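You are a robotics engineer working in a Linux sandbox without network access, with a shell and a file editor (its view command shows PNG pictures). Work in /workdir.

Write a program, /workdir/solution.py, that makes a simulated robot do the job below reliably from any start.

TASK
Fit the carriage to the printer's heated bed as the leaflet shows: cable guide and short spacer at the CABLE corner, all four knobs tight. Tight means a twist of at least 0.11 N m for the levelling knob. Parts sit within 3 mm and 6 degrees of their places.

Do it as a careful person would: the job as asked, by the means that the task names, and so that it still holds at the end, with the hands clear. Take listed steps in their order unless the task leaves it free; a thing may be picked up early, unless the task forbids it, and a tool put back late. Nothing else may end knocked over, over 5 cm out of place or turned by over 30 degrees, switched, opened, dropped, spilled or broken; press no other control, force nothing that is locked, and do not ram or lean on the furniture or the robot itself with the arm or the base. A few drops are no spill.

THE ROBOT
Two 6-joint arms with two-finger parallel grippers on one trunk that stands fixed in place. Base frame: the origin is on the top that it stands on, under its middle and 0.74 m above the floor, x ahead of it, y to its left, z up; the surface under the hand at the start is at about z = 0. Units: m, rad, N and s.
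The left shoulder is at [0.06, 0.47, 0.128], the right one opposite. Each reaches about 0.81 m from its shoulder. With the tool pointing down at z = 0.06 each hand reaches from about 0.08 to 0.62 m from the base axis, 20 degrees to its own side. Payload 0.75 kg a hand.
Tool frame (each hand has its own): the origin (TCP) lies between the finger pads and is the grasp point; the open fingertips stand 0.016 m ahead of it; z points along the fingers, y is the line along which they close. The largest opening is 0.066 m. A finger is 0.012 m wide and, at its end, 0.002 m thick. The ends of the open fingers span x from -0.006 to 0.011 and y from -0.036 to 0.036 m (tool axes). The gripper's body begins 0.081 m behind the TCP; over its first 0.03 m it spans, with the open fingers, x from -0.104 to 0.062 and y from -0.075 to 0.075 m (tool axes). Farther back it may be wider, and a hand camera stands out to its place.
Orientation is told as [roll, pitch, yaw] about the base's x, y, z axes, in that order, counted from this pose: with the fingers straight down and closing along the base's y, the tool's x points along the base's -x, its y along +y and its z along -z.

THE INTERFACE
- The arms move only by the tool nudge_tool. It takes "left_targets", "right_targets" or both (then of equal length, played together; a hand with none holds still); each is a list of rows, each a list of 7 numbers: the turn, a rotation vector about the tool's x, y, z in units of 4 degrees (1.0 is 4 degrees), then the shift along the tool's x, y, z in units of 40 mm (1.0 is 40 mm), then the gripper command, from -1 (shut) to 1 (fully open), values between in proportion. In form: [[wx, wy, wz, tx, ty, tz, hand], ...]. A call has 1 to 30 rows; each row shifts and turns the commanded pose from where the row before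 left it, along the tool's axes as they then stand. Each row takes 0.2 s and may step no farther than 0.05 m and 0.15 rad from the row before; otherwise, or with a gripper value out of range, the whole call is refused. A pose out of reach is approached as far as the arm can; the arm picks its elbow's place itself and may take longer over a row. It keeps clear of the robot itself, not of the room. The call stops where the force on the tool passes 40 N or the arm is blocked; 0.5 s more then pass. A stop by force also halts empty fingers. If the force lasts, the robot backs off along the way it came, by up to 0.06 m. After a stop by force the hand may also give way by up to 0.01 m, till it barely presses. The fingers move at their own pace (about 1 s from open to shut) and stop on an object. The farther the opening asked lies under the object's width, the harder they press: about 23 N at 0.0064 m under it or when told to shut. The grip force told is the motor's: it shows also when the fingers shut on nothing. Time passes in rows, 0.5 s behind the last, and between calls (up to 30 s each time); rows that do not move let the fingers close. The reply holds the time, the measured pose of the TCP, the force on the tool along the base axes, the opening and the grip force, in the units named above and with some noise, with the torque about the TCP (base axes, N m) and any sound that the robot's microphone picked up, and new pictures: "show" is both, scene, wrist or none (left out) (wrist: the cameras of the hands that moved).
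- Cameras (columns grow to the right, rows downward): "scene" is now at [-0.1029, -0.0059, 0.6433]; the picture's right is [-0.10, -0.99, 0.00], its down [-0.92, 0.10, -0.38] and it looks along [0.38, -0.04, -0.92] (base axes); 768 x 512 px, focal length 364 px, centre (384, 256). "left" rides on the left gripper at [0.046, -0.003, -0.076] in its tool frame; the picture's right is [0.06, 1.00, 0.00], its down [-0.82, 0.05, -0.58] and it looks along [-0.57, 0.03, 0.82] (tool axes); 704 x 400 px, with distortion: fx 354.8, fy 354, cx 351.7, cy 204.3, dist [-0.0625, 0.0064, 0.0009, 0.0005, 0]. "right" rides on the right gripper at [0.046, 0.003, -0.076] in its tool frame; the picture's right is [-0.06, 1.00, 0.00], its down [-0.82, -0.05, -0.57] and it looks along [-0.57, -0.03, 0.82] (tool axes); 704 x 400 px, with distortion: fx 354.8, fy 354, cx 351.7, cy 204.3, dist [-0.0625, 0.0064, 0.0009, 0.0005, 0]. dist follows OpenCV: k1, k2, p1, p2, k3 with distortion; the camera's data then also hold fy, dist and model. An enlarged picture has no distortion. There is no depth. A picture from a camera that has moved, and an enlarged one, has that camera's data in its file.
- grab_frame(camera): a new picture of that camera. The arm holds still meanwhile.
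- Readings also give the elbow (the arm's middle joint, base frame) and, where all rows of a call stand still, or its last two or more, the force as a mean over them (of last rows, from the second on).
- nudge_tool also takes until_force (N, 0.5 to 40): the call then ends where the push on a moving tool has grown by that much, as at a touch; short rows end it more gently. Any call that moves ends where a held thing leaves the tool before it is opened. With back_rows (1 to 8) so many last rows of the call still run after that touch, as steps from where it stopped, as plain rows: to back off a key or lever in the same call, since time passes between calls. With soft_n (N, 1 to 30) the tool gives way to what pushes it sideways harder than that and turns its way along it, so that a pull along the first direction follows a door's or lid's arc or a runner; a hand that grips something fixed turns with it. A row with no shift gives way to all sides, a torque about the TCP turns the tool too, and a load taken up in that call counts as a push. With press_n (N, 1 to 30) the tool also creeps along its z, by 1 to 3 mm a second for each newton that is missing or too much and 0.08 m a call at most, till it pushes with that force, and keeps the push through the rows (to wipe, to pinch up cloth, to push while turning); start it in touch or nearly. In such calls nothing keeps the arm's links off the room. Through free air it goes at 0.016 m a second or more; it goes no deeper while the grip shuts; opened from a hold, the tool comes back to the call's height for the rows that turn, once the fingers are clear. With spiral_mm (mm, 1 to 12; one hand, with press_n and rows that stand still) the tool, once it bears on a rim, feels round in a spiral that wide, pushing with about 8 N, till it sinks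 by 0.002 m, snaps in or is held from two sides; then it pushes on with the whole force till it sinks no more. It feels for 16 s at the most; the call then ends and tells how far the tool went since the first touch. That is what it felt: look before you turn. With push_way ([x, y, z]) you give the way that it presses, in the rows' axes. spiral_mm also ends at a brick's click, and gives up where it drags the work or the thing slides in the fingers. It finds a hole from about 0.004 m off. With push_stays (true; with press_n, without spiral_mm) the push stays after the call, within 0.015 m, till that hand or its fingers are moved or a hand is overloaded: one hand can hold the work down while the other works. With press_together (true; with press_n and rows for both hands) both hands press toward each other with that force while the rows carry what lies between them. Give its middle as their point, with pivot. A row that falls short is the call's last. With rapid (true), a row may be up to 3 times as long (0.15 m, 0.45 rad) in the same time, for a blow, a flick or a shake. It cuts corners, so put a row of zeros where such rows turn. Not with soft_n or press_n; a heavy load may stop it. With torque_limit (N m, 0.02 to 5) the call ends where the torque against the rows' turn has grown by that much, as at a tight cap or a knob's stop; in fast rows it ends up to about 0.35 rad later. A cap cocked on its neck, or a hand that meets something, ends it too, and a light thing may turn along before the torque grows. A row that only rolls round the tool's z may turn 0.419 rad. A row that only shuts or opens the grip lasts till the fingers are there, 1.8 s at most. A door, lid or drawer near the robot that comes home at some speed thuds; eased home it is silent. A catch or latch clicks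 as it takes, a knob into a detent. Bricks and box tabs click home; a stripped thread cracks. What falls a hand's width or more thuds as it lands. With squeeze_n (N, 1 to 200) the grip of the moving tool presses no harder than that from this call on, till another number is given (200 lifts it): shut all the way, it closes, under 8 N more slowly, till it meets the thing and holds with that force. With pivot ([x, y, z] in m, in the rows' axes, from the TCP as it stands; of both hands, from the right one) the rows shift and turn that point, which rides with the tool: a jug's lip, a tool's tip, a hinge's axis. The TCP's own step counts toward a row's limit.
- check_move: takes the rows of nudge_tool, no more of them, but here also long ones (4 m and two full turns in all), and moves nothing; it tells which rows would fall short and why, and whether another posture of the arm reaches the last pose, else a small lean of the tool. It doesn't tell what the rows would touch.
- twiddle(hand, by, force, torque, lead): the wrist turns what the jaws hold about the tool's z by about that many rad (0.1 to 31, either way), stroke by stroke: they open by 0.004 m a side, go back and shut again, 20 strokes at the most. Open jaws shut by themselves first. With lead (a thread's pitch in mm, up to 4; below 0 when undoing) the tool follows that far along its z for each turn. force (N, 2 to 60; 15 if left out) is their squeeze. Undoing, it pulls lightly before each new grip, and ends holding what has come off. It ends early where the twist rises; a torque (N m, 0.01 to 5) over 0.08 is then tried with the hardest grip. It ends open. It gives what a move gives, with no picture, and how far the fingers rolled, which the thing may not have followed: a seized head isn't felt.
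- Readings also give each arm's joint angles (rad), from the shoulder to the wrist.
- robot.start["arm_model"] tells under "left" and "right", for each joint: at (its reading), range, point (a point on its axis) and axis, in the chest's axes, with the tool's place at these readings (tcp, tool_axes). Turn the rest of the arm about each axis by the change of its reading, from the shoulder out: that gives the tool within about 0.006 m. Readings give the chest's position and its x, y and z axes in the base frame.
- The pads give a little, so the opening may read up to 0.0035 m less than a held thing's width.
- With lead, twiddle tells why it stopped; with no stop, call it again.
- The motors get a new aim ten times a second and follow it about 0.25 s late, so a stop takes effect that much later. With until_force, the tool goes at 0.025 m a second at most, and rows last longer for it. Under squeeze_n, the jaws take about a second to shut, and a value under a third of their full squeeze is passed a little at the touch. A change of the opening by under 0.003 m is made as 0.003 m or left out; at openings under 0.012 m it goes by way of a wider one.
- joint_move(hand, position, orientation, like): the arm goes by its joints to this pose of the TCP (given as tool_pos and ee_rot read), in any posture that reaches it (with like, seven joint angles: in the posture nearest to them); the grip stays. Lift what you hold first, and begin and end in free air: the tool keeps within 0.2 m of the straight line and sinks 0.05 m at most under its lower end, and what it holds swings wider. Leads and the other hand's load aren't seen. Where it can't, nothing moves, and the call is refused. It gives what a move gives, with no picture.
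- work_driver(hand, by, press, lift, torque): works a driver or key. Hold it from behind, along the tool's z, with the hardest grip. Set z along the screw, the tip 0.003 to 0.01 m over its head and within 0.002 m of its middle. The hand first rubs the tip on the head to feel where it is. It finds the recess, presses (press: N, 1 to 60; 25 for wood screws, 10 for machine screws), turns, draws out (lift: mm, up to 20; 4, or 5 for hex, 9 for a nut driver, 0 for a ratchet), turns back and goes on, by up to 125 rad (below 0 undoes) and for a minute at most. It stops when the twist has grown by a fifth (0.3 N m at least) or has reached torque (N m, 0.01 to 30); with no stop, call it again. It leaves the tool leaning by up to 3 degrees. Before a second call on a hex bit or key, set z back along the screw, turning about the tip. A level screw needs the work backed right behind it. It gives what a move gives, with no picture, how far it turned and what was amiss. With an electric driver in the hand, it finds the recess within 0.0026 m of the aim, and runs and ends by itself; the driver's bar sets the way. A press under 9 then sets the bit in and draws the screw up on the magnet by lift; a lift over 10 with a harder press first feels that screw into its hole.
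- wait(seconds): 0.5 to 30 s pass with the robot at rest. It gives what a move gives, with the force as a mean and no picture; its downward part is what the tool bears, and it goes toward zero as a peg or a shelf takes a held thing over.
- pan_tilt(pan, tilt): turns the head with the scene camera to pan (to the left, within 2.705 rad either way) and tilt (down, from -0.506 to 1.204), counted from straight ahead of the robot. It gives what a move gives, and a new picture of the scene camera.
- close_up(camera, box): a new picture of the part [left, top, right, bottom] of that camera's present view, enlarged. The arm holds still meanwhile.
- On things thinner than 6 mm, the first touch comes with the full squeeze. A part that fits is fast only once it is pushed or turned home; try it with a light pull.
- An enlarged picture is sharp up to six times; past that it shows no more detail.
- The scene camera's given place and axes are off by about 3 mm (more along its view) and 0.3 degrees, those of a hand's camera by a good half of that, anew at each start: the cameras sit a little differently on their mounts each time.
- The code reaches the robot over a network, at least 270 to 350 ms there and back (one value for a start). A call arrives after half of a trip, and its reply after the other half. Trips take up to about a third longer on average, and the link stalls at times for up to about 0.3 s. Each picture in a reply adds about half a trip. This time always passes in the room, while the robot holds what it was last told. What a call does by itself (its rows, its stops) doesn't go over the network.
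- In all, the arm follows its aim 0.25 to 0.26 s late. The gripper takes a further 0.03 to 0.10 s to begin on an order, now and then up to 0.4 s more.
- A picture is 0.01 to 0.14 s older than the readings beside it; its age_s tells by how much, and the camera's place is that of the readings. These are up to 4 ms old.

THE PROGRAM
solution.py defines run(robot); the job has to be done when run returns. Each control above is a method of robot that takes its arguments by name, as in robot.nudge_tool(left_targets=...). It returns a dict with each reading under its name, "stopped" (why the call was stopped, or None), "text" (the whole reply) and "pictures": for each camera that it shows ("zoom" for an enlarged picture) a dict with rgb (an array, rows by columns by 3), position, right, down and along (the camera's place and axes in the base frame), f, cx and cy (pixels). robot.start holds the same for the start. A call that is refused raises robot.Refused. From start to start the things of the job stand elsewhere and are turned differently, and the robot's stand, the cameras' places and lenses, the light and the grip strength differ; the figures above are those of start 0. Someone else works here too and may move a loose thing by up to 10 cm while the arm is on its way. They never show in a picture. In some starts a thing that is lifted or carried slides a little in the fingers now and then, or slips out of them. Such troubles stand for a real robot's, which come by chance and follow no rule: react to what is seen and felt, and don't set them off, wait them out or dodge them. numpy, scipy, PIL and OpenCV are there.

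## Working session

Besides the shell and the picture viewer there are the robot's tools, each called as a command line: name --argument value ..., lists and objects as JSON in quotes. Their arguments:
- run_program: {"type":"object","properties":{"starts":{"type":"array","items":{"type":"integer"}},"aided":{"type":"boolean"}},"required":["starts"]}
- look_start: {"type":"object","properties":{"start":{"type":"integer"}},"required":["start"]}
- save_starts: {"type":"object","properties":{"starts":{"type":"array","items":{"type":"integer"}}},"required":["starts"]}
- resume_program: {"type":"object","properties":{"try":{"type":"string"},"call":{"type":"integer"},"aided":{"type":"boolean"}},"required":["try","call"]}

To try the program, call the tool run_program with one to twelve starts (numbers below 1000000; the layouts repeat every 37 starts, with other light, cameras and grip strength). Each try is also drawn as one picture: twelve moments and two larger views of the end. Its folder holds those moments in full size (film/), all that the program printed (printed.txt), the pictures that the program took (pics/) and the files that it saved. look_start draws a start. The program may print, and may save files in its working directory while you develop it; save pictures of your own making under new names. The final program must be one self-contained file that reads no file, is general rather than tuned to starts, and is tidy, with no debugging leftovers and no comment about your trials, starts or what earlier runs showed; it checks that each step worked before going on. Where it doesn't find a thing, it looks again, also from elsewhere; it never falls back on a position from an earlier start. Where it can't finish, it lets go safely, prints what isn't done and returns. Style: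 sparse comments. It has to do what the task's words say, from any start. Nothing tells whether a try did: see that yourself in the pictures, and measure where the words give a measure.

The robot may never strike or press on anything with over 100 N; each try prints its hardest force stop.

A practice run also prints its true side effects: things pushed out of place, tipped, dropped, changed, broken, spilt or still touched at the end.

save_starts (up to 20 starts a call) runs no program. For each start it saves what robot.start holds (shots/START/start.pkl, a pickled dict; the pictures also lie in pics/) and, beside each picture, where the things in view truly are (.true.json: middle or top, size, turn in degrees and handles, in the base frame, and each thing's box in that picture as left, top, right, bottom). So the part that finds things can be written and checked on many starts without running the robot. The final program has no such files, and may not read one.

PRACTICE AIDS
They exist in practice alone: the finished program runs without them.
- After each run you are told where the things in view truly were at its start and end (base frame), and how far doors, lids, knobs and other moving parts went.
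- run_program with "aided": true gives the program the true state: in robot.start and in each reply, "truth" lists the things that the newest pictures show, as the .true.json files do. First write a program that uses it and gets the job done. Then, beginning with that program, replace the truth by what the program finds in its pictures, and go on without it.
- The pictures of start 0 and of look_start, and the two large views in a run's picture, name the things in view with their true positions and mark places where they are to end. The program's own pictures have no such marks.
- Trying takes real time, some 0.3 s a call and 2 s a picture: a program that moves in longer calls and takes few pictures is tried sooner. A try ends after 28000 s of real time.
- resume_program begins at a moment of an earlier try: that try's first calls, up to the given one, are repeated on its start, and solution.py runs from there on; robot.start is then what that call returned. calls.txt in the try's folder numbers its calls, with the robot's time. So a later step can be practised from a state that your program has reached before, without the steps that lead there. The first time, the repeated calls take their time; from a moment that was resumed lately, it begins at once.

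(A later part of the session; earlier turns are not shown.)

```bash
cd /workdir && cat src/e_arm.py src/f_find.py
```

```text
# ---------------------------------------------------------------- the arms

JOINTS = [0, 1, 3, 4, 5, 6]
FULL_OPENING = 0.066
CARRY = 0.09  # height of the TCP on the way
ROLL_LIMIT = 2.9
SLACK = np.radians([1.5, 1, 1.2, 4, 2.5, 4])  # how far the joints' readings may be off
SAG = np.array([0, -18, -12, 0, 8, 0]) * MM  # how far the aim must lead each joint against the arm's weight
DRAG = np.array([2, 20, 8, 4, 6, 3]) * MM  # and against its friction
HAND = np.array([[x, y, z] for z in (-70, -115) for x, y in [(-35, -75), (0, -76), (35, -75), (38, -38), (62, -12), (62, 12),
                 (38, 38), (35, 75), (0, 76), (-35, 75), (-38, 38), (-38, -38)]]
                + [[x, y, -85] for x in (-70, -104) for y in (-30, 0, 30)]) * MM


def fingers(opening):
    """Points on the last part of the fingers, in the tool's axes."""
    return np.array([[x, side * (opening / 2 / MM + y), z] for side in (1, -1) for x in (-3, 3, 9)
                     for y, z in [(0, 16), (2, 16), (4.5, 11), (7, 6), (10, -1), (13, -9), (22, -25)]]) * MM


class Room:
    """What the hands must keep off: the head's leaning pole, the arms' feet and the leaflet's stand."""

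    def __init__(self):
        self.posts = [(np.array([0.025, 0.0]), np.array([-0.25, 0.0]), 0.04)]
        self.leaflet = None

    def post_gap(self, points):
        return min(norm(points[:, :2] - foot - lean * points[:, 2:]).min() - radius for foot, lean, radius in self.posts)

    def leaflet_gap(self, points):
        if self.leaflet is None:
            return np.inf
        x, y, z = at(inv(self.leaflet), points).T
        return np.maximum(0.34 * z - 0.94 * x, abs(y) - 0.23).min()


class Arm:
    """One arm. Joint readings plus a bias give the true pose; the aim is what the motors were last told."""

    def __init__(self, robot, side, room):
        self.robot, self.side, self.room = robot, side, room
        model, chest = robot.start["arm_model"][side], np.array(robot.start["chest position"])
        self.home, self.limits = np.array(model["at"])[JOINTS], np.array(model["range"])[JOINTS]
        self.points, self.axes = np.array(model["point"])[JOINTS] + chest, unit(np.array(model["axis"])[JOINTS])
        self.rest = pose(model["tcp"] + chest, turn(turn_of(np.transpose(model["tool_axes"]))))
        self.limits[2, 0] = 0.35
        self.limits[5] = -ROLL_LIMIT, ROLL_LIMIT
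        self.shoulder = self.points[1]
        self.outward = np.sign(self.shoulder[1])
        self.clockwise = np.sign(self.axes[5] @ self.rest[:3, 2])
        room.posts.append((self.shoulder[:2], np.zeros(2), 0.095))
        self.bias, self.trim = np.zeros(6), np.zeros(6)
        self.read(robot.start)
        self.aim, self.opening, self.parked = self.q, FULL_OPENING, False
        self.lens = View(robot.start["pictures"][side])
        self.mount = inv(self.tool()) @ self.lens.pose
        self.calibrated, self.kind, self.held, self.source = False, None, None, None

    def chain(self, q):
        T, axes, points = np.eye(4), [], []
        for axis, point, change in zip(self.axes, self.points, q - self.home):
            axes.append(T[:3, :3] @ axis)
            points.append(at(T, point))
            R = cv2.Rodrigues(axis * change)[0]
            T = T @ pose(point - R @ point, R)
        T = T @ self.rest
        return T, np.c_[np.cross(axes, T[:3, 3] - points), axes].T

    def tool(self, q=None):
        return self.chain((self.q if q is None else q) + self.bias)[0]

    def distance(self, T):
        return norm(T[:2, 3] - self.shoulder[:2])

    def solve(self, T, q=None):
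        """The joint readings at which the tool truly stands at T, or None."""
        if q is None:
            swivel = np.arctan2(*(T[:3, 3] - self.shoulder)[1::-1])
            roll = wrap(heading(T @ pose(axes=DOWN)) - swivel)
            q = np.array([swivel * np.sign(self.axes[0, 2]), 0.3, 1.6, 0, 1.25, roll * np.sign(self.axes[5, 2])])
        for _ in range(15):
            now, J = self.chain(q + self.bias)
            error = np.r_[T[:3, 3] - now[:3, 3], cv2.Rodrigues(T[:3, :3] @ now[:3, :3].T)[0][:, 0]]
            if abs(error).max() < 2e-5:
                return q
            step = np.linalg.solve(J.T @ J + 1e-7 * np.eye(6), J.T @ error)
            q = np.clip(q + step / max(1, abs(step).max() / 0.5), *self.limits.T)
        return None

    def gap(self, q):
        """How near the hand comes to anything, truly or as the robot believes."""
        points = np.vstack([HAND, fingers(self.opening)[::7]])
        if self.held is not None:
            points = np.vstack([points, at(self.held, self.kind.shape.hull[::5])])
        true, believed = at(self.tool(q), points), at(self.chain(q)[0], HAND)
        return min(self.room.leaflet_gap(true), self.room.post_gap(np.vstack([true[:len(HAND)], believed])))

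    def read(self, reply):
        self.reply, self.width = reply, reply[self.side + "_width"]
        self.q = np.array(reply[self.side + "_joint angles"])[JOINTS]
        self.refine(pose(reply[self.side + "_tool_pos"], Rotation.from_euler("xyz", reply[self.side + "_ee_rot"]).as_matrix() @ DOWN))
        self.force = np.array(reply[self.side + "_contact_force"])  #D

    def refine(self, told):
        T, J = self.chain(self.q)
        finer = np.r_[told[:3, 3] - T[:3, 3], turn_of(told[:3, :3] @ T[:3, :3].T)]
        self.q = self.q + np.linalg.solve(J.T @ J + 1e-4 * np.eye(6), J.T @ finer)

    def sync(self):
        """Makes the aim known again, after a call that the robot ended by itself."""
        self.aim = self.q + SAG
        T = self.chain(self.aim)[0]
        self.read(self.robot.joint_move(hand=self.side, position=T[:3, 3].tolist(), like=np.insert(self.aim, 2, 0).tolist(),
                                        orientation=Rotation.from_matrix(T[:3, :3] @ DOWN).as_euler("xyz").tolist()))

    def steps(self, start, goal):
        """The fewest turns and shifts of the tool, each fit for a row, that lead from one aim to another."""
        if np.allclose(goal[:5], start[:5], atol=1e-9, rtol=0):
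            count = int(abs(goal - start)[5] / 0.4) + 1
            return [np.r_[np.zeros(5), (goal - start)[5] * self.clockwise / count]] * count
        for count in range(int(abs(goal - start).max() / 0.2) + 1, 200):
            poses = [self.chain(q)[0] for q in np.linspace(start, goal, count + 1)]
            steps = np.array([twist_of(inv(a) @ b) for a, b in zip(poses, poses[1:])])
            if norm(steps[:, :3]).max() < 0.045 and norm(steps[:, 3:]).max() < 0.14:
                break
        return steps

    def play(self, path, **options):
        """Moves the aim through these joint angles; False if the robot stopped on the way."""
        grip = min(2 * self.opening / FULL_OPENING - 1, 1)
        rows = [np.r_[step[3:] / np.radians(4), step[:3] / 0.04, grip].tolist()
                for start, goal in zip([self.aim, *path], path) for step in self.steps(start, goal)]
        self.parked = False
        for first in range(0, len(rows), 30):
            self.read(self.robot.nudge_tool(**{self.side + "_targets": rows[first:first + 30]}, **options))
            if self.reply["stopped"] or first + 30 >= len(rows) and abs(path[-1] - self.q)[:5].max() > 0.09:
                note(f"   STOPPED {self.reply['stopped']} :: lead {(path[-1] - self.q) * 1e3}", int("torque_limit" in options))  #D
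                self.aim = self.q
                if "torque_limit" not in options:
                    self.sync()
                return False
        self.aim = path[-1] if path else self.aim
        note_reply(self)  #D
        return True

    def follow(self, path):
        return self.play([b + SAG + DRAG * np.clip((b - a) / 0.002, -1, 1) for a, b in zip(path, path[1:])])

    def grip(self, opening, **options):
        if opening != self.opening:
            self.opening = opening
            self.play([self.aim], **options)

    def line(self, T, start=None, step=0.015):
        """Joint angles along a straight way to T, as far as the arm reaches."""
        q = self.q if start is None else start
        origin = self.tool(q)
        way = twist_of(inv(origin) @ T)
        path = [q]
        for share in np.linspace(0, 1, int(np.ceil(max(norm(way[:3]) / step, norm(way[3:]) / 0.1) - 0.01)) + 1)[1:]:
            q = self.solve(nudged(origin, way * share), q)
            if q is None:
                break
            path.append(q)
        return path

    def raised(self, q, height):
        T = self.tool(q)
        return self.line(above(T, max(height - T[2, 3], 0)), q, 0.015)

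    def sweep(self, stops):
        """An eased way through these joint angles, and how near it comes to anything."""
        path = []
        for a, b in zip(stops, stops[1:]):
            length = max(norm(self.tool(a)[:3, 3] - self.tool(b)[:3, 3]) / 0.03, abs(b - a).max() / 0.11)
            s = np.linspace(0, 1, int(length) + 2)[1:]
            path += [a + (b - a) * share for share in s - 0.4 * np.sin(2 * np.pi * s) / (2 * np.pi)]
        path = [self.raised(q, min(self.tool(stops[0])[2, 3], self.tool(stops[-1])[2, 3]))[-1] for q in path]
        return path, min(self.gap(q) for q in path)

    def travel(self, T, height=CARRY):
        """Goes up, across and down to this pose."""
        goal = self.solve(T)
        if goal is None:
            raise Trouble(f"the {self.side} arm does not reach there")
        for _ in range(3):
            up, down = self.raised(self.q, height), self.raised(goal, height)[::-1]
            wanted = min(0.025, self.gap(up[-1]), self.gap(down[0])) - 0.003
            path, gap = self.sweep([up[-1], down[0]])
            if gap < wanted:
                hub = self.solve(pose((0.22, 0.2 * self.outward, max(height, 0.11)), DOWN))
                detour = self.sweep([up[-1], np.r_[hub[:5], up[-1][5]], np.r_[hub[:5], down[0][5]], down[0]])
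                note(f"   detour {gap:.3f} -> {detour[1]:.3f}", 1)  #D
                path = detour[0] if detour[1] > gap else path
            if self.follow(up + path + down[1:]):
                return
            self.check_load()
            self.shift(EZ * 0.04)
        raise Trouble(f"the {self.side} arm is blocked on its way")

    def shift(self, way, step=0.005):
        return self.follow(self.line(pose(way) @ self.tool(), step=step))

    def park(self):
        if not self.parked:
            self.travel(pose((0.27, 0.48 * self.outward, 0.2), DOWN), 0.12)
            self.parked = True

    def check_load(self):
        if self.kind and self.width < self.kind.width - 0.007:
            name, self.kind, self.held = self.kind.name, None, None
            raise Trouble(f"the {name} is not in the fingers")

    def settle(self, T, point, tolerance, twist=0.03, tries=6):
        """Brings a point of the tool to its place over the table, always easing in from one side against the friction."""
        goal = self.solve(T, self.q)
        if goal is None:
            raise Trouble(f"the {self.side} arm does not reach there")
        sinking = np.linalg.solve(self.chain(goal + self.bias)[1], np.r_[-EZ, 0, 0, 0])
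        away = np.array([0.02, 0.07, 0.03, 0.04, 0.03, 0.03])
        away[[2, 4]] *= np.where(sinking[[2, 4]] < 0, -1, 1)
        for attempt in range(tries):
            aim = goal + SAG + DRAG * np.sign(away) + self.trim
            self.play([aim - away * share for share in (0.6, 1, 1, 0.6, 0.35, 0.2, 0.1, 0.03, 0, 0)])
            self.check_load()
            miss = at(self.tool(), point) - at(T, point)
            spin = turn_of(self.tool()[:3, :3] @ T[:3, :3].T)
            note(f"   settle {attempt} miss {miss * 1e3} spin {np.degrees(spin)} dq {(goal - self.q) * 1e3} trim {self.trim * 1e3} sg {np.sign(away)}", 2)  #D
            self.trim = np.clip(self.trim + (goal - self.q) * (0.8 if attempt == 0 and norm(miss) > 0.003 else 0.45), -0.03, 0.03)
            if norm(miss[:2]) < tolerance and abs(miss[2]) < 0.002 and abs(spin[2]) < twist:
                break

    def slide(self, way, push=0.006):
        """Shifts the settled tool step by step until it trails by push; returns by how much it fell short."""
        origin, lead, length = self.tool(), self.aim - self.q, norm(way)
        path, told, went = [self.q], 0, 0
        while length - went > 0.001 and told - went < push:
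            told += min(length - went, 0.009, push + 0.004 - (told - went))
            path = self.line(pose(unit(way) * told) @ origin, path[-1], 0.003)
            moved = self.play([q + lead for q in path[1:] + path[-1:]])
            went = (self.tool()[:3, 3] - origin[:3, 3]) @ unit(way)
            note(f"   slide {length * 1e3:.1f} told {told * 1e3:.1f} went {(self.tool()[:3, 3] - origin[:3, 3]) * 1e3} F {self.force}", 2)  #D
            if not moved:
                break
        return length - went

    def reaches(self, T):
        q = self.solve(T)
        return q is not None and self.gap(q) > 0.008

    def stroke(self, q):
        """A clockwise roll of the wrist, three quarters of a turn if there is room, as its first and last angle."""
        rolls = np.linspace(-2.8, 2.8, 57) * self.clockwise
        runs = [list(run) for free, run in groupby(rolls, lambda roll: self.gap(np.r_[q[:5], roll]) > 0.008) if free]
        widest = max(runs, key=len, default=[0])
        spare = max(len(widest) - 48, 0)
        return widest[spare // 2:][0], widest[spare // 2:][:48][-1]

    def roll(self, to, step=0.39, rests=0, **options):
        rolls = np.linspace(self.aim[5], to, int(abs(to - self.aim[5]) / step) + 2)
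        return self.play([np.r_[self.aim[:5], roll] for roll in [*rolls[1:], *[to] * rests]], **options)

    def twist(self):
        """The torque that the tool meets against a clockwise roll."""
        return -np.dot(self.reply[self.side + "_moment"], self.chain(self.q)[0][:3, 2])

    def look(self, point=None, span=400):
        """A picture from the hand: whole, or so many pixels wide about a point in the tool's axes."""
        if point is None:
            reply = self.robot.grab_frame(camera=self.side)
        else:
            reply = close_up(self.robot, self.side, self.lens, at(inv(self.mount), point), span)
        view = View(next(iter(reply["pictures"].values())))
        view.pose = self.tool() @ self.mount
        hide_fingers(view, self.mount, self.width)
        return view


def close_up(robot, camera, whole, point, span):
    size = np.minimum(whole.size * span / whole.size[0], whole.size)
    corner = np.clip(whole.pixel(point) - size / 2, 0, whole.size - size)
    return robot.close_up(camera=camera, box=[int(v) for v in (*corner, *(corner + size))])

# ---------------------------------------------------------------- finding things

CELL = 0.0025
MAP_CORNER, MAP_CELLS = np.array([-0.15, -0.65]), (360, 520)


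def table_map(view, measure, z):
    """A layer of the picture as seen from straight above."""
    x, y = np.meshgrid(*[MAP_CORNER[k] + CELL * np.arange(MAP_CELLS[k]) for k in (0, 1)], indexing="ij")
    uv = view.pixel(at(inv(view.pose), np.dstack([x, y, 0 * x + z])))
    return sample(view.layer(measure), uv) * sample(view.free, uv)


def footprint(outlines, yaw, half):
    mask = np.zeros((2 * half + 1,) * 2, np.uint8)
    for corners in outlines:
        cells = (corners @ turn(EZ * yaw).T)[:, 1::-1] / CELL + half
        cv2.fillConvexPoly(mask, cv2.convexHull(np.round(cells * 8).astype(np.int32)), 1, shift=3)
    return mask


def seek(image, inner, outer, yaws, half):
    """The pose on the table at which the map is highest in the inner outlines and lowest in the outer ones."""
    best = -1, None
    for yaw in yaws:
        inside = footprint(inner, yaw, half)
        around = footprint(outer, yaw, half) if outer else cv2.dilate(inside, np.ones((9, 9), np.uint8))
        around = around > inside
        kernel = (inside / inside.sum() - around / around.sum()).astype(np.float32)
        _, score, _, cell = cv2.minMaxLoc(cv2.filter2D(image, -1, kernel, borderType=cv2.BORDER_REPLICATE))
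        if score > best[0]:
            best = score, pose([*(MAP_CORNER + CELL * np.array(cell[::-1])), 0], turn(EZ * yaw))
    return best


def paper(r, g, b):
    return ramp(b / np.median(b), 1.0, 1.35) * ramp((r - b) / (r + g + b + 60), 0.09, 0.04)


def seek_leaflet(view):
    """The middle of the foot of the leaflet's stand, x pointing into it."""
    face, table = ([np.vstack(box(x0, x1, -215, 215, 0, 0)) * MM] for x0, x1 in ((0, 20), (-20, 0)))
    wide = [np.vstack(box(0, 20, -240, 240, 0, 0)) * MM]
    score, T = seek(table_map(view, paper, 0), face, table + wide, np.radians(np.arange(-40, 41, 2)), 100)
    return T if score > 0.3 else None


def seek_carriage(view, measure=cool, z=0.008):
    _, T = seek(table_map(view, measure, z + 0.004), CARRIAGE.shape.corners, None, np.radians(np.arange(0, 180, 4)), 60)
    return above(T, z)


def bare(view, place):
    """Whether there is nothing but plain wood round a place on the table."""
    uv = view.pixel(at(inv(view.pose), place + np.vstack([circle(r, 0) for r in range(4, 45, 8)]) * MM))
    return sample(view.layer(cool), uv).max() < 0.4 and np.ptp(sample(view.layer(light), uv)) < 0.25


def blobs(view, kind):
    """Places in the base frame where a spot has this part's colour and size."""
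    r, g, b = cv2.split(view.rgb)
    mask = (view.layer(kind.tint) > 0.45) & (view.free > 0)
    if kind is SHORT:
        patch = np.ones((int(0.022 * view.f[0] / view.pose[2, 3]),) * 2, np.uint8)
        on_grey = cv2.morphologyEx(mask.astype(np.uint8), cv2.MORPH_OPEN, patch) > 0
        brighter = cv2.morphologyEx(view.layer(light), cv2.MORPH_TOPHAT, patch) > 0.3
        mask &= (view.layer(teal) < 0.6) & (b > 0.45 * np.median(b)) & (brighter | ~on_grey)
    mask = mask.astype(np.uint8)
    cv2.drawContours(mask, cv2.findContours(mask, cv2.RETR_EXTERNAL, cv2.CHAIN_APPROX_SIMPLE)[0], -1, 1, -1)
    _, labels, stats, middles = cv2.connectedComponentsWithStats(mask)
    depth = cv2.distanceTransform(np.pad(mask, 1), cv2.DIST_L2, 5)[1:-1, 1:-1].copy()
    places = []
    for _ in range(60):
        _, radius, _, (u, v) = cv2.minMaxLoc(depth)
        place = view.ground([u, v], 0.016)
        per_metre = view.f[0] / at(inv(view.pose), place)[2]
        if radius < 3:
            break
        spot = cv2.circle(np.zeros_like(mask), (u, v), int(radius), 1, -1) > 0
        cv2.circle(depth, (u, v), int(radius * 1.6), 0, -1)
        size, area = radius / per_metre / MM, stats[labels[v, u], 4] / (per_metre * MM) ** 2
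        yellowish = (g - b)[spot].mean() > 0.16 * (r - b)[spot].mean()
        if kind is GUIDE and 5 < size < 20 and 300 < area < 1600:
            places.append(view.ground(middles[labels[v, u]], 0.014))
            depth[labels == labels[v, u]] = 0
        elif (kind is KNOB and 6 < size < 25 and 350 < area < 6500 and not yellowish
              or kind is LONG and 5.5 < size < 12 and yellowish or kind is SHORT and 5.5 < size < 12 and area < 520):
            if kind is not KNOB or all(norm(place - other) > 0.028 for other in places):
                places.append(place)
    return places


def attitudes(kind):
    """Ways in which a part may lie the right way up."""
    if kind is GUIDE:
        return [turn(EZ * yaw) @ turn(EX * 0.15) for yaw in np.arange(12) * np.pi / 6]
    return [np.eye(3)] + [turn(0.4 * way) for way in (EX, -EX, EY, -EY)] * (kind is KNOB)


def identify(view, kind, guesses, reach=0.006):
    """The best fit from these guesses in the base frame, and its merit (about 1 for a sure one)."""
    best = None, 0
    for guess in inv(view.pose) @ np.reshape(guesses, (-1, 4, 4)):
        margin = round(10 * MM * view.f[0] / max(guess[2, 3], 0.05))
        around = view.cover(guess, kind.shape, margin) & ~view.cover(guess, kind.shape) & (view.free > 0)
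        if not around.any():
            continue
        tinted = kind.tint is not cool or view.layer(cool)[around].mean() < 0.5
        T, agreed = fit_part(view, kind, guess, reach, (0.015, 0.35), tinted)
        merit = (agreed + 2 * overlap(view, kind, T)) / 2.7 if tinted else agreed - 0.12 * (kind is CARRIAGE)
        if merit > best[1] and T[2, 3] > 0.04:
            best = view.pose @ T, merit
    return best


def lying_at(kind, place, ways):
    return [pose(place - R @ kind.shape.middle, R) for R in ways]


def sightings(view, kind):
    """Guesses at the pose of each thing in the picture that may be such a part."""
    if kind is CARRIAGE:
        roughs = seek_carriage(view), seek_carriage(view, steel, 0.028)
        return [[rough, rough @ pose(axes=turn(EZ * np.pi / 2))] for rough in roughs]
    return [lying_at(kind, place, attitudes(kind)) for place in blobs(view, kind)]
```

```bash
cd /workdir && cat -n src/g_job.py | sed -n 1,290p
```

```text
     1	
     2	# ---------------------------------------------------------------- the job
     3	
     4	STEPS = ([(GUIDE, SCREWS[0] + EZ * BED_TOP), (SHORT, SCREWS[0] + EZ * 0.008)]
     5	         + [(LONG, screw + EZ * BED_TOP) for screw in SCREWS[1:]] + [(CARRIAGE, EZ * 0.022)]
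     6	         + [(KNOB, SCREWS[k] + EZ * 0.031) for k in (0, 2, 3, 1)])
     7	KNOB_SEAT = 0.026
     8	TIGHT = 0.21  # N m as read; the wrist's own friction takes up to 0.06 of it
     9	TILES = [(0.22, 0.28), (0.04, 0.27), (0.25, 0.0), (0.25, -0.27), (0.4, 0.35), (0.2, 0.5), (0.03, -0.1)]
    10	LOOKOUTS = [(0.22, 0.25, 0), (0.22, 0.2, 1.6), (0.25, 0.05, 0), (0.3, 0.42, -1.2), (0.2, 0.2, 2.8)]  # x, y and yaw inward
    11	RELAYS = [(0, 0), (0.04, 0), (-0.04, 0), (0, 0.04), (0, -0.04), (0.073, 0), (-0.073, 0), (0.01, 0.078), (0, -0.078)]
    12	TABLE_RELAYS = [np.array([x, y, 0]) for x in (0.15, 0.19, 0.23) for y in (-0.05, 0, 0.05)]
    13	EASY_REACH = 0.56
    14	LEANS = (0, 0.3, -0.3, 0.55, -0.55)
    15	
    16	
    17	def grips(kind, leans):
    18	    """Ways to hold a part, as its pose in the tool's axes."""
    19	    tip = np.array([0 if kind is KNOB else 0.003, 0, TIP])
    20	    for yaw in (np.pi / 2, -np.pi / 2) if kind.period else np.arange(18) * np.pi / 9:
    21	        for lean in leans:
    22	            R = turn(EY * lean) @ DOWN @ turn(EZ * yaw)
    23	            yield pose(tip - R @ kind.grip, R)
    24	
    25	
    26	def standoff(kind, held):
    27	    """The shift along the tool's z that brings the fingertips clear of the part."""
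    28	    near = at(held, kind.shape.hull)
    29	    return near[abs(near[:, 0]) < 0.023, 2].min() - TIP - 0.006
    30	
    31	
    32	def lean_of(held):
    33	    return angle(held[:3, 2], -EZ)
    34	
    35	
    36	def seats(kind, place):
    37	    """The poses in which a part may sit at a place."""
    38	    step = kind.period or np.pi / 12
    39	    return [pose(place, turn(EZ * yaw)) for yaw in np.arange(0, 2 * np.pi - 0.01, step)]
    40	
    41	
    42	def clamped(kind, held):
    43	    """The pose that a part takes when the fingers close on it."""
    44	    R = held[:3, :3]
    45	    across = R[:, 0] * np.sign(R[1, 0]) if kind.period else unit(EY - R[:, 2] * R[1, 2])
    46	    R = swing(across, EY) @ R
    47	    return pose(at(held, kind.grip) * [1, 0, 1] - R @ kind.grip, R)
    48	
    49	
    50	def cheapest(options):
    51	    return min(options, key=lambda option: option[0])
    52	
    53	
    54	class Job:
    55	    def __init__(self, robot):
    56	        self.robot, self.room = robot, Room()
    57	        self.arms = [Arm(robot, side, self.room) for side in ("left", "right")]
    58	        self.scene = self.bed = None
    59	        self.fitted = []  # kind and pose in the bed's axes
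    60	        self.loose = []  # kind and pose in the base frame
    61	        self.ghosts = []  # the same for things that a closer look did not bear out
    62	        self.slack = False  # whether the last knob is still to be tightened
    63	
    64	    def on_bed(self, bed):
    65	        return [(kind, bed @ T) for kind, T in self.fitted]
    66	
    67	    def take_turn(self, arm):
    68	        for other in self.arms:
    69	            if other is not arm:
    70	                other.park()
    71	
    72	    # ---- finding things
    73	
    74	    def overview(self):
    75	        for arm in self.arms:
    76	            arm.park()
    77	        self.scene = View(self.robot.pan_tilt(pan=0.0, tilt=1.15)["pictures"]["scene"])
    78	
    79	    def zoom(self, place, span):
    80	        point = at(inv(self.scene.pose), [*place[:2], 0])
    81	        return View(close_up(self.robot, "scene", self.scene, point, span)["pictures"]["zoom"])
    82	
    83	    def find_bed(self):
    84	        _, rough = seek(table_map(self.scene, cool, BED_TOP), BED.corners, None, np.radians(np.arange(0, 90, 3)), 70)
    85	        view = self.zoom(rough[:3, 3], 230)
    86	        guesses = [rough @ pose(axes=turn(EZ * k * np.pi / 2)) for k in range(4)]
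    87	        if self.fitted:
    88	            guesses = [max(guesses, key=lambda T: T[:3, 0] @ self.bed[:3, 0])]
    89	        fits = [fit_bed(view, T, 0.012, (0.006, 0.02), T[:3, 3], self.fitted) for T in inv(view.pose) @ guesses]
    90	        T, agreed = max(fits, key=lambda fit: fit[1].sum())
    91	        note(f"bed {twist_of(view.pose @ T)} {agreed}", 1)  #D
    92	        if agreed[:2].sum() < 0.9 or agreed.sum() < (1.7 if self.fitted else 2.4):
    93	            raise Trouble("the bed is not seen")
    94	        self.bed = pose([*view.ground(view.pixel(at(T, EZ * BED_TOP)), BED_TOP)[:2], 0], turn(EZ * heading(view.pose @ T)))
    95	
    96	    def views(self, kind):
    97	        """Ever more pictures of the table, first from the head and then from the hands."""
    98	        self.overview()
    99	        for place in [seek_carriage(self.scene)[:2, 3], self.bed[:2, 3]] if kind is CARRIAGE else TILES:
   100	            yield self.zoom(place, 230 if kind is CARRIAGE else 330)
   101	        for arm in self.arms:
   102	            self.take_turn(arm)
   103	            for x, y, yaw in LOOKOUTS:
   104	                arm.travel(pose((x, y * arm.outward, 0.18), turn(-EZ * yaw * arm.outward) @ DOWN), 0.12)
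   105	                yield arm.look()
   106	
   107	    def find_parts(self, view, kinds):
   108	        for kind in kinds:
   109	            found = []
   110	            for guesses in sightings(view, kind):
   111	                place = kind.middle(guesses[0])
   112	                known = [kind.middle(T) for k, T in self.loose + self.ghosts + self.on_bed(self.bed) if k is kind]
   113	                if all(norm((place - other)[:2]) > 0.02 for other in known) and self.room.leaflet_gap(place[None] * [1, 1, 0]) > 0:
   114	                    T, merit = identify(view, kind, guesses, 0.008 if kind is CARRIAGE else 0.006)
   115	                    note(f"{kind.name} at {place} {merit:.2f}", 1)  #D
   116	                    if merit > 0.6 and min(arm.distance(T) for arm in self.arms) < 0.66:
   117	                        found.append((merit, T if kind is CARRIAGE else pose(place - kind.middle(T)) @ T))
   118	            found.sort(key=lambda find: -find[0])
   119	            self.loose += [(kind, T) for _, T in found[:1 if kind is CARRIAGE else None]]
   120	
   121	    def find(self, kind):
   122	        """Where a loose part of this kind lies."""
   123	        views = self.views(kind)
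   124	        if all(k is not kind for k, _ in self.loose):
   125	            self.loose = []
   126	        while all(k is not kind for k, _ in self.loose):
   127	            view = next(views, None)
   128	            if view is None:
   129	                self.ghosts = []
   130	                raise Trouble(f"no {kind.name} is seen")
   131	            self.find_parts(view, [CARRIAGE] if kind is CARRIAGE else [GUIDE, SHORT, LONG, KNOB])
   132	        return self.loose.pop([k for k, _ in self.loose].index(kind))[1]
   133	
   134	    # ---- looking closely
   135	
   136	    def calibrate(self, arm):
   137	        """Finds where the camera sits on the hand, and the bias of the arm's joints from views of the bed."""
   138	        for other in self.arms:
   139	            other.park()
   140	        arm.mount, agreed = fit_mount(View(self.robot.grab_frame(camera=arm.side)["pictures"][arm.side]), arm.mount)
   141	        note(f"mount {agreed:.2f} {arm.mount[:3, 3]}", 1)  #D
   142	        outward = unit((self.bed[:3, 3] - arm.shoulder) * [1, 1, 0])
   143	        samples, looks = np.random.default_rng(0).normal(size=(300, 6)) * SLACK, []
   144	
   145	        def errors(x):
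   146	            bed = nudged(self.bed, [*x[6:8], 0, 0, 0, x[8]])
   147	            misses = [twist_of(inv(bed @ tool) @ arm.chain(q + x[:6])[0]) / np.repeat([0.001, 0.004], 3) for q, tool in looks]
   148	            return np.r_[np.ravel(misses), x[:6] / SLACK, x[6:] / [0.004, 0.004, 0.01]]
   149	
   150	        for spin, height in [(0, 0.14), (1.4, 0.11), (-1.4, 0.11), (0.6, 0.16), (-0.6, 0.16), (0, 0.1)]:
   151	            facing = turn(EZ * spin) @ outward
   152	            place = self.bed[:3, 3] - 0.055 * facing + EZ * height
   153	            place -= outward * max(0, arm.distance(pose(place)) - 0.52)
   154	            arm.travel(pose(place, turn(EZ * np.arctan2(facing[1], facing[0])) @ DOWN), 0.11)
   155	            view = arm.look()
   156	            guesses = [inv(arm.tool(arm.q + off * (0.3 if looks else 1)) @ arm.mount) @ self.bed for off in samples]
   157	            guesses.sort(key=lambda T: -rim_contrast(view, T))
   158	            T, agreed = max((fit_bed(view, T, 0.015, (0.01, 0.06), at(inv(arm.mount), -0.03 * EZ)) for T in guesses[:4]),
   159	                            key=lambda fit: fit[1].sum())
   160	            note_view(view, "cal", bed=T)  #D
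   161	            if min(agreed[:3]) > 0.65:
   162	                looks.append((arm.q, inv(arm.mount @ T)))
   163	                found = least_squares(errors, np.r_[arm.bias, 0, 0, 0])
   164	                note(f"cal {arm.side} {np.array(agreed)} bias {np.degrees(found.x[:6])} bed {found.x[6:] * 1e3} cost {found.cost:.1f}", 1)  #D
   165	                if found.cost > 80:
   166	                    break
   167	                arm.bias = found.x[:6]
   168	            if len(looks) == 3:
   169	                arm.calibrated = True
   170	                return
   171	        arm.bias = np.zeros(6)
   172	        raise Trouble(f"the {arm.side} hand does not see the bed where the head saw it")
   173	
   174	    def sight_bed(self, arm, afresh=False):
   175	        """Brings the pose of the bed up to date, if the picture bears it out; returns how well its rim is seen."""
   176	        view = arm.look()
   177	        if arm.kind:
   178	            view.hide(inv(arm.mount) @ arm.held, arm.kind.shape)
   179	        near = at(inv(self.bed), arm.tool()[:3, 3]) * [1, 1, 0]
   180	        level = levelled(self.bed, near)
   181	        guess = inv(view.pose) @ above(level, -level[2, 3]) if afresh else inv(view.pose) @ self.bed
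   182	        fits = [fit_bed(view, guess, reach, (reach * 0.7, 0.012), at(guess, near), self.fitted)
   183	                for reach in ((0.003, 0.007, 0.014) if afresh else (0.002,))]
   184	        T, agreed = max(fits, key=lambda fit: fit[1] @ [1, 1, 0.5, 0.5, 3])
   185	        seen = agreed[4] > 0.62 or max(agreed[:2]) > 0.6 and (min(agreed[:2]) > 0.48 if afresh else agreed[2] > 0.55)
   186	        note(f"   sight bed {afresh:d} {seen:d} {agreed} moved {(at(inv(self.bed) @ view.pose @ T, near) - near) * 1e3} {np.degrees(turn_of((inv(self.bed) @ view.pose @ T)[:3, :3]))}", 1)  #D
   187	        note_view(view, "bed", bed=T)  #D
   188	        if seen:
   189	            self.bed = view.pose @ T
   190	        return seen * min(agreed[:2])
   191	
   192	    def locate_bed(self, arm, hover):
   193	        """Finds the bed afresh from near a pose of the held part, where the part does not hide what matters."""
   194	        step = 0.065 if arm.kind is CARRIAGE else 0.02
   195	        for ahead, rise in [(step, 0.03), (step, 0.06), (-0.03, 0.04), (-0.09, 0.03), (0.04, 0.04), (0, 0.1)]:
   196	            tool = self.bed @ hover @ inv(arm.held)
   197	            tool = pose(EZ * rise - tool[:3, 0] * [1, 1, 0] * ahead) @ tool
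   198	            if arm.reaches(tool):
   199	                arm.travel(tool)
   200	                self.sight_held(arm)
   201	                if self.sight_bed(arm, afresh=True) > 0.4:
   202	                    return
   203	        raise Trouble("the bed is not where it was")
   204	
   205	    def sight_held(self, arm):
   206	        """Brings the pose of the part in the fingers up to date."""
   207	        arm.check_load()
   208	        kind = arm.kind
   209	        view = arm.look(at(arm.held, kind.face.middle), 140 + 9000 * kind.shape.radius)
   210	        T, agreed = fit_part(view, kind, inv(arm.mount) @ arm.held, 0.0015, (0.002, 0.015), tinted=False)
   211	        if agreed < 0.6:
   212	            others = [fit_part(view, kind, inv(arm.mount) @ pose((x, 0, z)) @ arm.held, 0.004, (0.005, 0.15), tinted)
   213	                      for x in (-0.003, 0.003) for z in (0, 0.004) for tinted in (True, False)]
   214	            T, agreed = max(others + [(T, agreed + 0.1)], key=lambda fit: fit[1])
   215	        note(f"   sight held {agreed:.2f} moved {(arm.mount @ T - arm.held)[:3, 3] * 1e3} {np.degrees(turn_of((arm.mount @ T @ inv(arm.held))[:3, :3]))} width {arm.width}", 1)  #D
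   216	        note_view(view, "held", part=(kind, T))  #D
   217	        if agreed < 0.4:
   218	            raise Trouble(f"the {kind.name} has shifted in the fingers")
   219	        arm.held = arm.mount @ T
   220	
   221	    def spot(self, arm, kind, T, doubt):
   222	        """The pose of a part that lies within doubt of T, as the hand sees it."""
   223	        middle = kind.middle(T)
   224	        view = arm.look(at(inv(arm.tool()), middle), 200 + 6000 * (kind.shape.radius + doubt))
   225	        found, merit = fit_part(view, kind, inv(view.pose) @ T, 0.003, (0.004, 0.1), tinted=False)
   226	        found = view.pose @ found
   227	        if doubt > 0.005 or merit < 0.6:
   228	            places = [middle] + [place for place in blobs(view, kind) if norm(place - middle) < 0.03 and kind is not CARRIAGE]
   229	            fits = []
   230	            for ways in [T[:3, :3]], attitudes(kind) * (kind is not CARRIAGE):
   231	                if not fits or fits[0][1] < 0.85:
   232	                    guesses = [guess for place in places for guess in lying_at(kind, place, ways)]
   233	                    fits.append(identify(view, kind, guesses, 0.012 if kind is CARRIAGE else 0.006))
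   234	            found, merit = max(fits, key=lambda fit: fit[1])
   235	            if merit < 0.62:
   236	                note_view(view, f"lost{merit:.2f}")  #D
   237	                self.ghosts.append((kind, T))
   238	                raise Trouble(f"the {kind.name} is not where it was seen")
   239	        if not kind.period:
   240	            found = pose(found[:3, 3], swing(T[:3, 2], found[:3, 2]) @ T[:3, :3])
   241	        note(f"   spot {kind.name} {merit:.2f} {found[:3, 3] * 1e3} tilt {np.degrees(tilt(found)):.1f} moved {(kind.middle(found) - middle) * 1e3}", 1)  #D
   242	        if tilt(found) < (0.2 if kind in (SHORT, LONG) else 0.05) and kind is not GUIDE:
   243	            level = inv(view.pose) @ levelled(found, kind.face.middle)
   244	            found = view.pose @ fit_part(view, kind, level, 0.001, (0.004, 0.3 if kind.period else 0.003), tinted=False)[0]
   245	            found = levelled(found, kind.face.middle)
   246	        note_view(view, "spot", part=(kind, inv(view.pose) @ found))  #D
   247	        return found
   248	
   249	    def sight_fitted(self, arm):
   250	        """How far the last part stands off its seat, and whether it is seen there at all."""
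   251	        self.sight_bed(arm, afresh=True)
   252	        kind, seat = self.fitted[-1]
   253	        view = arm.look(kind.middle(inv(arm.tool()) @ self.bed @ seat), 200 + 6000 * kind.shape.radius)
   254	        T, agreed = fit_part(view, kind, inv(view.pose) @ self.bed @ seat, 0.003, (0.004, 0.03), tinted=False)
   255	        off = twist_of(inv(self.bed @ seat) @ view.pose @ T)
   256	        note(f"placed {kind.name} {agreed:.2f} off {off[:3] * 1e3} {np.degrees(off[3:])}", 1)  #D
   257	        note_view(view, "placed", part=(kind, T))  #D
   258	        return off, agreed > 0.52
   259	
   260	    # ---- choosing how to hold things
   261	
   262	    def strain(self, arm, tool, opening, others):
   263	        """What speaks against a pose of the hand; infinite where it won't do."""
   264	        q = arm.solve(tool)
   265	        gap = -1 if q is None else min(arm.gap(q), at(tool, HAND)[:, 2].min() - 0.015)
   266	        if gap < 0.006:
   267	            return np.inf
   268	        points = at(tool, fingers(opening))
   269	        things = [(kind.shape, T) for kind, T in others + self.on_bed(self.bed)] + [(FITTINGS, self.bed)]
   270	        room = min(shape.distance(at(inv(T), points)).min() for shape, T in things)
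   271	        return (max(0, 0.03 - gap) * 100 + max(0, 0.008 - room) * 300 + max(0, 0.011 - points[:, 2].min()) * 100
   272	                + max(0, abs(q[5]) - 2.5) * 3 + abs(q[5]) * 0.05 + max(0, 0.85 - q[2]) * 8)
   273	
   274	    def best_seat(self, arm, kind, held, place):
   275	        def cost(seat):
   276	            diagonal = abs(unit(place * [1, 1, 0]) @ (seat @ inv(held))[:3, 0])
   277	            return self.strain(arm, self.bed @ seat @ inv(held), kind.width + 0.008, []) + 1 - diagonal
   278	
   279	        return cheapest((cost(seat), seat) for seat in seats(kind, place))
   280	
   281	    def best_grip(self, arm, kind, T, place=None):
   282	        """The best way to take a part, if place is given one in which it can also be fitted there."""
   283	        def cost(held):
   284	            strain = self.strain(arm, T @ inv(held), kind.width + 0.018, self.loose) + 6 * lean_of(held)
   285	            return strain + self.best_seat(arm, kind, held, place)[0] if kind.period and place is not None else strain
   286	
   287	        leans = (0,) if kind is KNOB and place is not None else LEANS
   288	        return cheapest((cost(held), held, arm) for held in grips(kind, leans))
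   289	
   290	    def plan(self, arms, taker, kind, T, place, patience):
```

```bash
cd /workdir && cat -n src/g_job.py | sed -n 290,560p
```

```text
   290	    def plan(self, arms, taker, kind, T, place, patience):
   291	        """The best way to take a part: its cost, the hold, the arm and whether it then goes straight to its place."""
   292	        near = [arm for arm in arms if kind.period or arm is taker or arm.distance(pose(at(self.bed, place))) < EASY_REACH]
   293	        ways = [(np.inf, None, None, False)] + [(*self.best_grip(arm, kind, T, place), True) for arm in near]
   294	        if kind is GUIDE:
   295	            patience += min(self.best_seat(taker, kind, held, place)[0] + 6 * lean_of(held) for held in grips(kind, LEANS))
   296	        if cheapest(ways)[0] > patience and kind is not CARRIAGE:
   297	            ways += [(cost + patience, held, arm, False) for cost, held, arm in (self.best_grip(arm, kind, T) for arm in arms)]
   298	        if cheapest(ways)[0] == np.inf:
   299	            self.ghosts.append((kind, T))
   300	            raise Trouble(f"the {kind.name} is out of reach")
   301	        return cheapest(ways)
   302	
   303	    # ---- moving things
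   304	
   305	    def inspect(self, arm, kind, T, held, doubt):
   306	        """Takes a first look at a part from the hand that is to hold it."""
   307	        self.take_turn(arm)
   308	        arm.travel(T @ inv(held) @ pose((0.012, 0, standoff(kind, held) - 0.03)))
   309	        arm.grip(FULL_OPENING)
   310	        return self.spot(arm, kind, T, doubt)
   311	
   312	    def embrace(self, arm, kind, T, held):
   313	        """Brings the open fingers round a part; returns its pose."""
   314	        clear = standoff(kind, held)
   315	        arm.travel(T @ inv(held) @ pose((0, 0, clear - 0.012)), 0.06)
   316	        arm.grip(kind.width + 0.018)
   317	        for _ in range(4):
   318	            arm.settle(T @ inv(held) @ pose((0, 0, clear)), EZ * TIP, 0.0012)
   319	            T = self.spot(arm, kind, T, 0.003)
   320	            miss = at(inv(arm.tool()) @ T, kind.grip) - at(held, kind.grip)
   321	            note(f"   pick miss {miss * 1e3}", 1)  #D
   322	            if abs(miss[0]) < 0.0014 and abs(miss[1]) < 0.0025:
   323	                break
   324	        if norm(miss[:2]) > 0.006 or arm.slide(arm.tool()[:3, 2] * miss[2], 0.004) > 0.0055:
   325	            raise Trouble(f"the fingers don't get round the {kind.name}")
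   326	        return T
   327	
   328	    def pick(self, arm, kind, T, held):
   329	        T = self.embrace(arm, kind, T, held)
   330	        arm.grip(0)
   331	        arm.kind, arm.held, arm.source = kind, clamped(kind, inv(arm.tool()) @ T), T
   332	        note(f"   gripped {arm.width} held {at(arm.held, kind.grip) * 1e3} tilt {np.degrees(tilt(arm.held @ pose(axes=DOWN))):.1f}", 1)  #D
   333	        arm.check_load()
   334	        arm.shift(EZ * 0.03)
   335	        self.sight_held(arm)
   336	
   337	    def let_go(self, arm, play):
   338	        arm.grip(arm.kind.width + play)
   339	        arm.kind = arm.held = None
   340	        arm.shift(EZ * (0.074 - arm.tool()[2, 3]), 0.004)
   341	        arm.grip(FULL_OPENING)
   342	
   343	    def set_down(self, arm, T):
   344	        """Sets the held part down at T; returns where it stands."""
   345	        arm.travel(above(T, 0.03) @ inv(arm.held))
   346	        arm.check_load()
   347	        arm.settle(above(T, 0.008) @ inv(arm.held), arm.held[:3, 3], 0.002)
   348	        arm.slide(-EZ * ((arm.tool() @ arm.held)[2, 3] - T[2, 3] + 0.002), 0.002)
   349	        T = arm.tool() @ arm.held
   350	        self.let_go(arm, 0.016)
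   351	        return T
   352	
   353	    def rest(self, arm, taker, place):
   354	        """A free spot on or by the bed for the held part, from which the taker can bring it to its place."""
   355	        kind, options = arm.kind, [(np.inf, None)]
   356	        things = [(FITTINGS, np.eye(4))] + [(k.shape, T) for k, T in self.fitted + [(k, inv(self.bed) @ T) for k, T in self.loose]]
   357	        spots = [np.array([x, y, BED_TOP]) for x, y in RELAYS]
   358	        spots += [spot for spot in at(inv(self.bed), TABLE_RELAYS) if abs(spot).max() > 0.14 and bare(self.scene, at(self.bed, spot))]
   359	        for spot in spots * (kind is not CARRIAGE):
   360	            cost, seat = self.best_seat(arm, kind, arm.held, spot - EZ * kind.shape.hull[:, 2].min())
   361	            if (cost < np.inf and arm.reaches(self.bed @ above(seat, 0.05) @ inv(arm.held))
   362	                    and all(shape.distance(at(inv(T) @ seat, kind.shape.hull)).min() > 0.003 for shape, T in things)):
   363	                options.append((cost + self.best_grip(taker, kind, self.bed @ seat, place)[0], seat))
   364	        note(f"  rest {cheapest(options)[0]:.2f} of {len(spots)} {None if cheapest(options)[1] is None else cheapest(options)[1][:3, 3]}", 1)  #D
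   365	        return cheapest(options)[1]
   366	
   367	    def relay(self, arm, taker, place):
   368	        seat = self.rest(arm, taker, place)
   369	        if seat is None:
   370	            raise Trouble(f"there is no room to hand over the {arm.kind.name}")
   371	        if abs(seat[:2, 3]).max() < 0.1:
   372	            self.locate_bed(arm, above(seat, 0.04))
   373	        return self.set_down(arm, self.bed @ seat)
   374	
   375	    def line_up(self, arm, hover, tolerance):
   376	        """Brings the held part to a pose in the bed's axes; returns what is left of the way."""
   377	        twist = 0.02 / (1 + 30 * arm.kind.shape.radius) if arm.kind.period else 0.1
   378	        self.locate_bed(arm, hover)
   379	        arm.travel(above(self.bed @ hover, 0.006) @ inv(arm.held), 0)
   380	        for attempt in range(4):
   381	            arm.settle(self.bed @ hover @ inv(arm.held), arm.held[:3, 3], tolerance, twist)
   382	            self.sight_held(arm)
   383	            if arm.kind is not KNOB:
   384	                self.sight_bed(arm)
   385	            miss = twist_of(inv(hover) @ inv(self.bed) @ arm.tool() @ arm.held)
   386	            note(f"   line up {attempt} miss {miss[:3] * 1e3} {np.degrees(miss[3:])}", 1)  #D
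   387	            if norm(miss[:2]) < tolerance * 1.3 and abs(miss[5]) < twist * 1.3:
   388	                break
   389	        return miss
   390	
   391	    def insert(self, arm, place):
   392	        """Lowers the held part onto its screw, or the carriage onto all four, and lets go of it."""
   393	        kind = arm.kind
   394	        cost, seat = self.best_seat(arm, kind, arm.held, place)
   395	        if cost == np.inf:
   396	            raise Trouble(f"the {kind.name} can't be fitted as it is held")
   397	        drop = SCREW_TIP + 0.005 - place[2]
   398	        for aside in 0, 0, EX, -EX, EY, -EY:
   399	            miss = self.line_up(arm, pose(EZ * drop + aside * 0.0012) @ seat, 0.0007)
   400	            top = arm.tool()[2, 3]
   401	            short = arm.slide(-self.bed[:3, 2] * (drop + miss[2]))
   402	            note(f"  entry {kind.name} short {short * 1e3:.1f} at {twist_of(inv(seat) @ inv(self.bed) @ arm.tool() @ arm.held) * 1e3}", 1)  #D
   403	            if short < (0.0025 if kind is KNOB else 0.0035):
   404	                break
   405	            arm.shift(EZ * (top - arm.tool()[2, 3] + 0.008))
   406	        else:
   407	            raise Trouble(f"the {kind.name} does not go on")
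   408	        self.let_go(arm, 0.008)
   409	        self.fitted.append((kind, seat))
   410	        off, seen = self.sight_fitted(arm)
   411	        if not seen or norm(off[:2]) > 0.003 or off[2] > 0.003 or kind.period and abs(off[5]) > 0.09:
   412	            self.fitted.pop()
   413	            raise Trouble(f"the {kind.name} does not sit in its place")
   414	        self.slack = kind is KNOB
   415	
   416	    def fit(self, kind, place):
   417	        T, doubt = self.find(kind), 0.02
   418	        taker = min(self.arms, key=lambda arm: arm.distance(pose(at(self.bed, place))))
   419	        for patience in 3, 6, 50:
   420	            _, held, arm, _ = self.plan(self.arms, taker, kind, T, place, patience)
   421	            T = self.inspect(arm, kind, T, held, doubt)
   422	            cost, held, arm, direct = self.plan([arm], taker, kind, T, place, patience)
   423	            note(f" {kind.name} by {arm.side} cost {cost:.2f} lean {lean_of(held):.2f} direct {direct}", 1)  #D
   424	            self.pick(arm, kind, T, held)
   425	            if direct:
   426	                return self.insert(arm, place)
   427	            T, doubt = self.relay(arm, taker, place), 0.01
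   428	        raise Trouble(f"the {kind.name} can't be brought to its place")
   429	
   430	    # ---- tightening
   431	
   432	    def snug(self, arm, last, idle):
   433	        """Turns the gripped knob on in small steps; True once it takes the full twist twice running."""
   434	        twists = [0]
   435	        while (last - arm.aim[5]) * arm.clockwise > 0.05 and (len(twists) < 4 or max(twists[-2:]) > 0.08):
   436	            arm.roll(arm.aim[5] + 0.05 * arm.clockwise, rests=3)
   437	            twists.append(arm.twist() - idle)
   438	            note(f"    snug q6 {arm.q[5] * arm.clockwise:.3f} lead {(arm.aim - arm.q)[5] * arm.clockwise * 1e3:.0f} twist {twists[-1]:.3f} idle {idle:.3f} F {arm.force}", 1)  #D
   439	            if min(twists[-2:]) > TIGHT or len(twists) > 12 and np.mean(twists[-6:]) > TIGHT - 0.03:
   440	                return True
   441	        return False
   442	
   443	    def turn_knob(self, arm, T, held, first, last):
   444	        """Turns the knob between the open fingers stroke by stroke; False if it strays from them before it is tight."""
   445	        idle = []
   446	        for _ in range(int(50 / abs(last - first)) + 1):
   447	            arm.roll(first, rests=3)
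   448	            idle.append(arm.twist())
   449	            T = self.spot(arm, KNOB, T, 0.003)
   450	            miss = at(inv(arm.tool()) @ T, KNOB.grip) - at(held, KNOB.grip)
   451	            note(f"    stroke miss {miss * 1e3} idle {idle[-1]:.3f} {truth_of(T)}", 1)  #D
   452	            if not -0.002 < miss[0] < 0.004 or abs(miss[1]) > 0.004:
   453	                return False
   454	            if not -0.0025 < miss[2] < 0.003:
   455	                arm.slide(arm.tool()[:3, 2] * miss[2], 0.002)
   456	            arm.grip(0)
   457	            if arm.width < KNOB.width - 0.005:
   458	                raise Trouble("the knob is not in the fingers")
   459	            arm.play([arm.aim] * 3)
   460	            rest = arm.twist()
   461	            tight = not arm.roll(last, 0.2, torque_limit=0.09) and self.snug(arm, last, 0)
   462	            note(f"    rolled to {arm.q[5] * arm.clockwise:.2f} rest {rest:.3f} twist {arm.twist():.3f} w {arm.width} F {arm.force}", 1)  #D
   463	            arm.grip(KNOB.width + 0.012)
   464	            if tight:
   465	                return True
   466	        return False
   467	
   468	    def tighten(self):
   469	        seat = self.fitted[-1][1]
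   470	        arm = min(self.arms, key=lambda arm: arm.distance(self.bed @ seat))
   471	        held, T = next(grips(KNOB, [0])), levelled(self.bed @ seat)
   472	        q = arm.solve(T @ inv(held))
   473	        first, last = (0, 0) if q is None else arm.stroke(q)
   474	        if abs(last - first) < 0.7:
   475	            raise Trouble("there is no room to turn the knob")
   476	        T = T @ pose(axes=turn(EZ * (heading(arm.tool(np.r_[q[:5], first]) @ held) - heading(T))))
   477	        note(f"tighten {arm.side} stroke {first:.1f} {last:.1f}", 1)  #D
   478	        for _ in range(4):
   479	            T = self.embrace(arm, KNOB, self.inspect(arm, KNOB, T, held, 0.008), held)
   480	            tight = self.turn_knob(arm, T, held, first, last)
   481	            arm.shift(EZ * 0.04, 0.004)
   482	            arm.sync()
   483	            if tight:
   484	                break
   485	        else:
   486	            raise Trouble("the knob does not get tight")
   487	        arm.grip(FULL_OPENING)
   488	        self.fitted[-1] = KNOB, above(seat, KNOB_SEAT - seat[2, 3])
   489	        off, seen = self.sight_fitted(arm)
   490	        if seen and off[2] > 0.003:
   491	            raise Trouble("the knob has jammed above the carriage")
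   492	        self.slack = False
   493	
   494	    # ---- the whole
   495	
   496	    def survey(self):
   497	        """Empties the hands and looks afresh at where things are."""
   498	        for arm in self.arms:
   499	            if not arm.kind and not arm.opening:
   500	                arm.grip(min(arm.width + 0.012, FULL_OPENING))
   501	            arm.sync()
   502	        self.overview()
   503	        self.room.leaflet = seek_leaflet(self.scene)
   504	        self.find_bed()
   505	        self.loose = []
   506	        self.find_parts(self.zoom(TILES[0], 330), [GUIDE, SHORT, LONG, KNOB])
   507	        for arm in self.arms:
   508	            if arm.kind:
   509	                kind, seat = arm.kind, self.rest(arm, arm, None)
   510	                self.loose.insert(0, (kind, self.set_down(arm, arm.source if seat is None else self.bed @ seat)))
   511	
   512	    def advance(self):
   513	        """Takes the next step."""
   514	        for arm in self.arms[::-1]:
   515	            if not arm.calibrated:
   516	                return self.calibrate(arm)
   517	        if self.slack:
   518	            return self.tighten()
   519	        self.fit(*STEPS[len(self.fitted)])
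   520	
   521	    def work(self):
   522	        mishaps, unsure = 0, self.bed is None
   523	        while mishaps < 7 and self.undone():
   524	            try:
   525	                if unsure:
   526	                    self.survey()
   527	                self.advance()
   528	                mishaps, unsure = 0, False
   529	                save_state(self, f"{len(self.fitted)} {self.slack}")  #D
   530	            except (Trouble, ValueError, cv2.error, self.robot.Refused) as trouble:
   531	                note(f"TROUBLE {trouble}" + ("" if isinstance(trouble, Trouble) else traceback.format_exc()[-600:]), 1)  #D
   532	                print(f"[{DEV['t']:.0f}]", end=" ")  #D
   533	                print(f"Looking again: {trouble}.")
   534	                mishaps, unsure = mishaps + 1, True
   535	
   536	    def undone(self):
   537	        return ["tighten the last knob fitted"] * self.slack + [f"fit a {kind.name}" for kind, _ in STEPS[len(self.fitted):]]
   538	
   539	    def withdraw(self):
   540	        for arm in self.arms:
   541	            try:
   542	                if arm.kind:
   543	                    self.set_down(arm, arm.source)
   544	                arm.grip(max(arm.opening, min(arm.width + 0.012, FULL_OPENING)))
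   545	                arm.park()
   546	            except (Trouble, self.robot.Refused) as trouble:
   547	                print(f"The {arm.side} hand is not parked: {trouble}.")
   548	
   549	
   550	def run(robot):
   551	    job = Job(robot)
   552	    job.work()
   553	    job.withdraw()
   554	    print("Not done: " + ", ".join(job.undone()) + "." if job.undone() else "The carriage is fitted and all four knobs are tight.")
```

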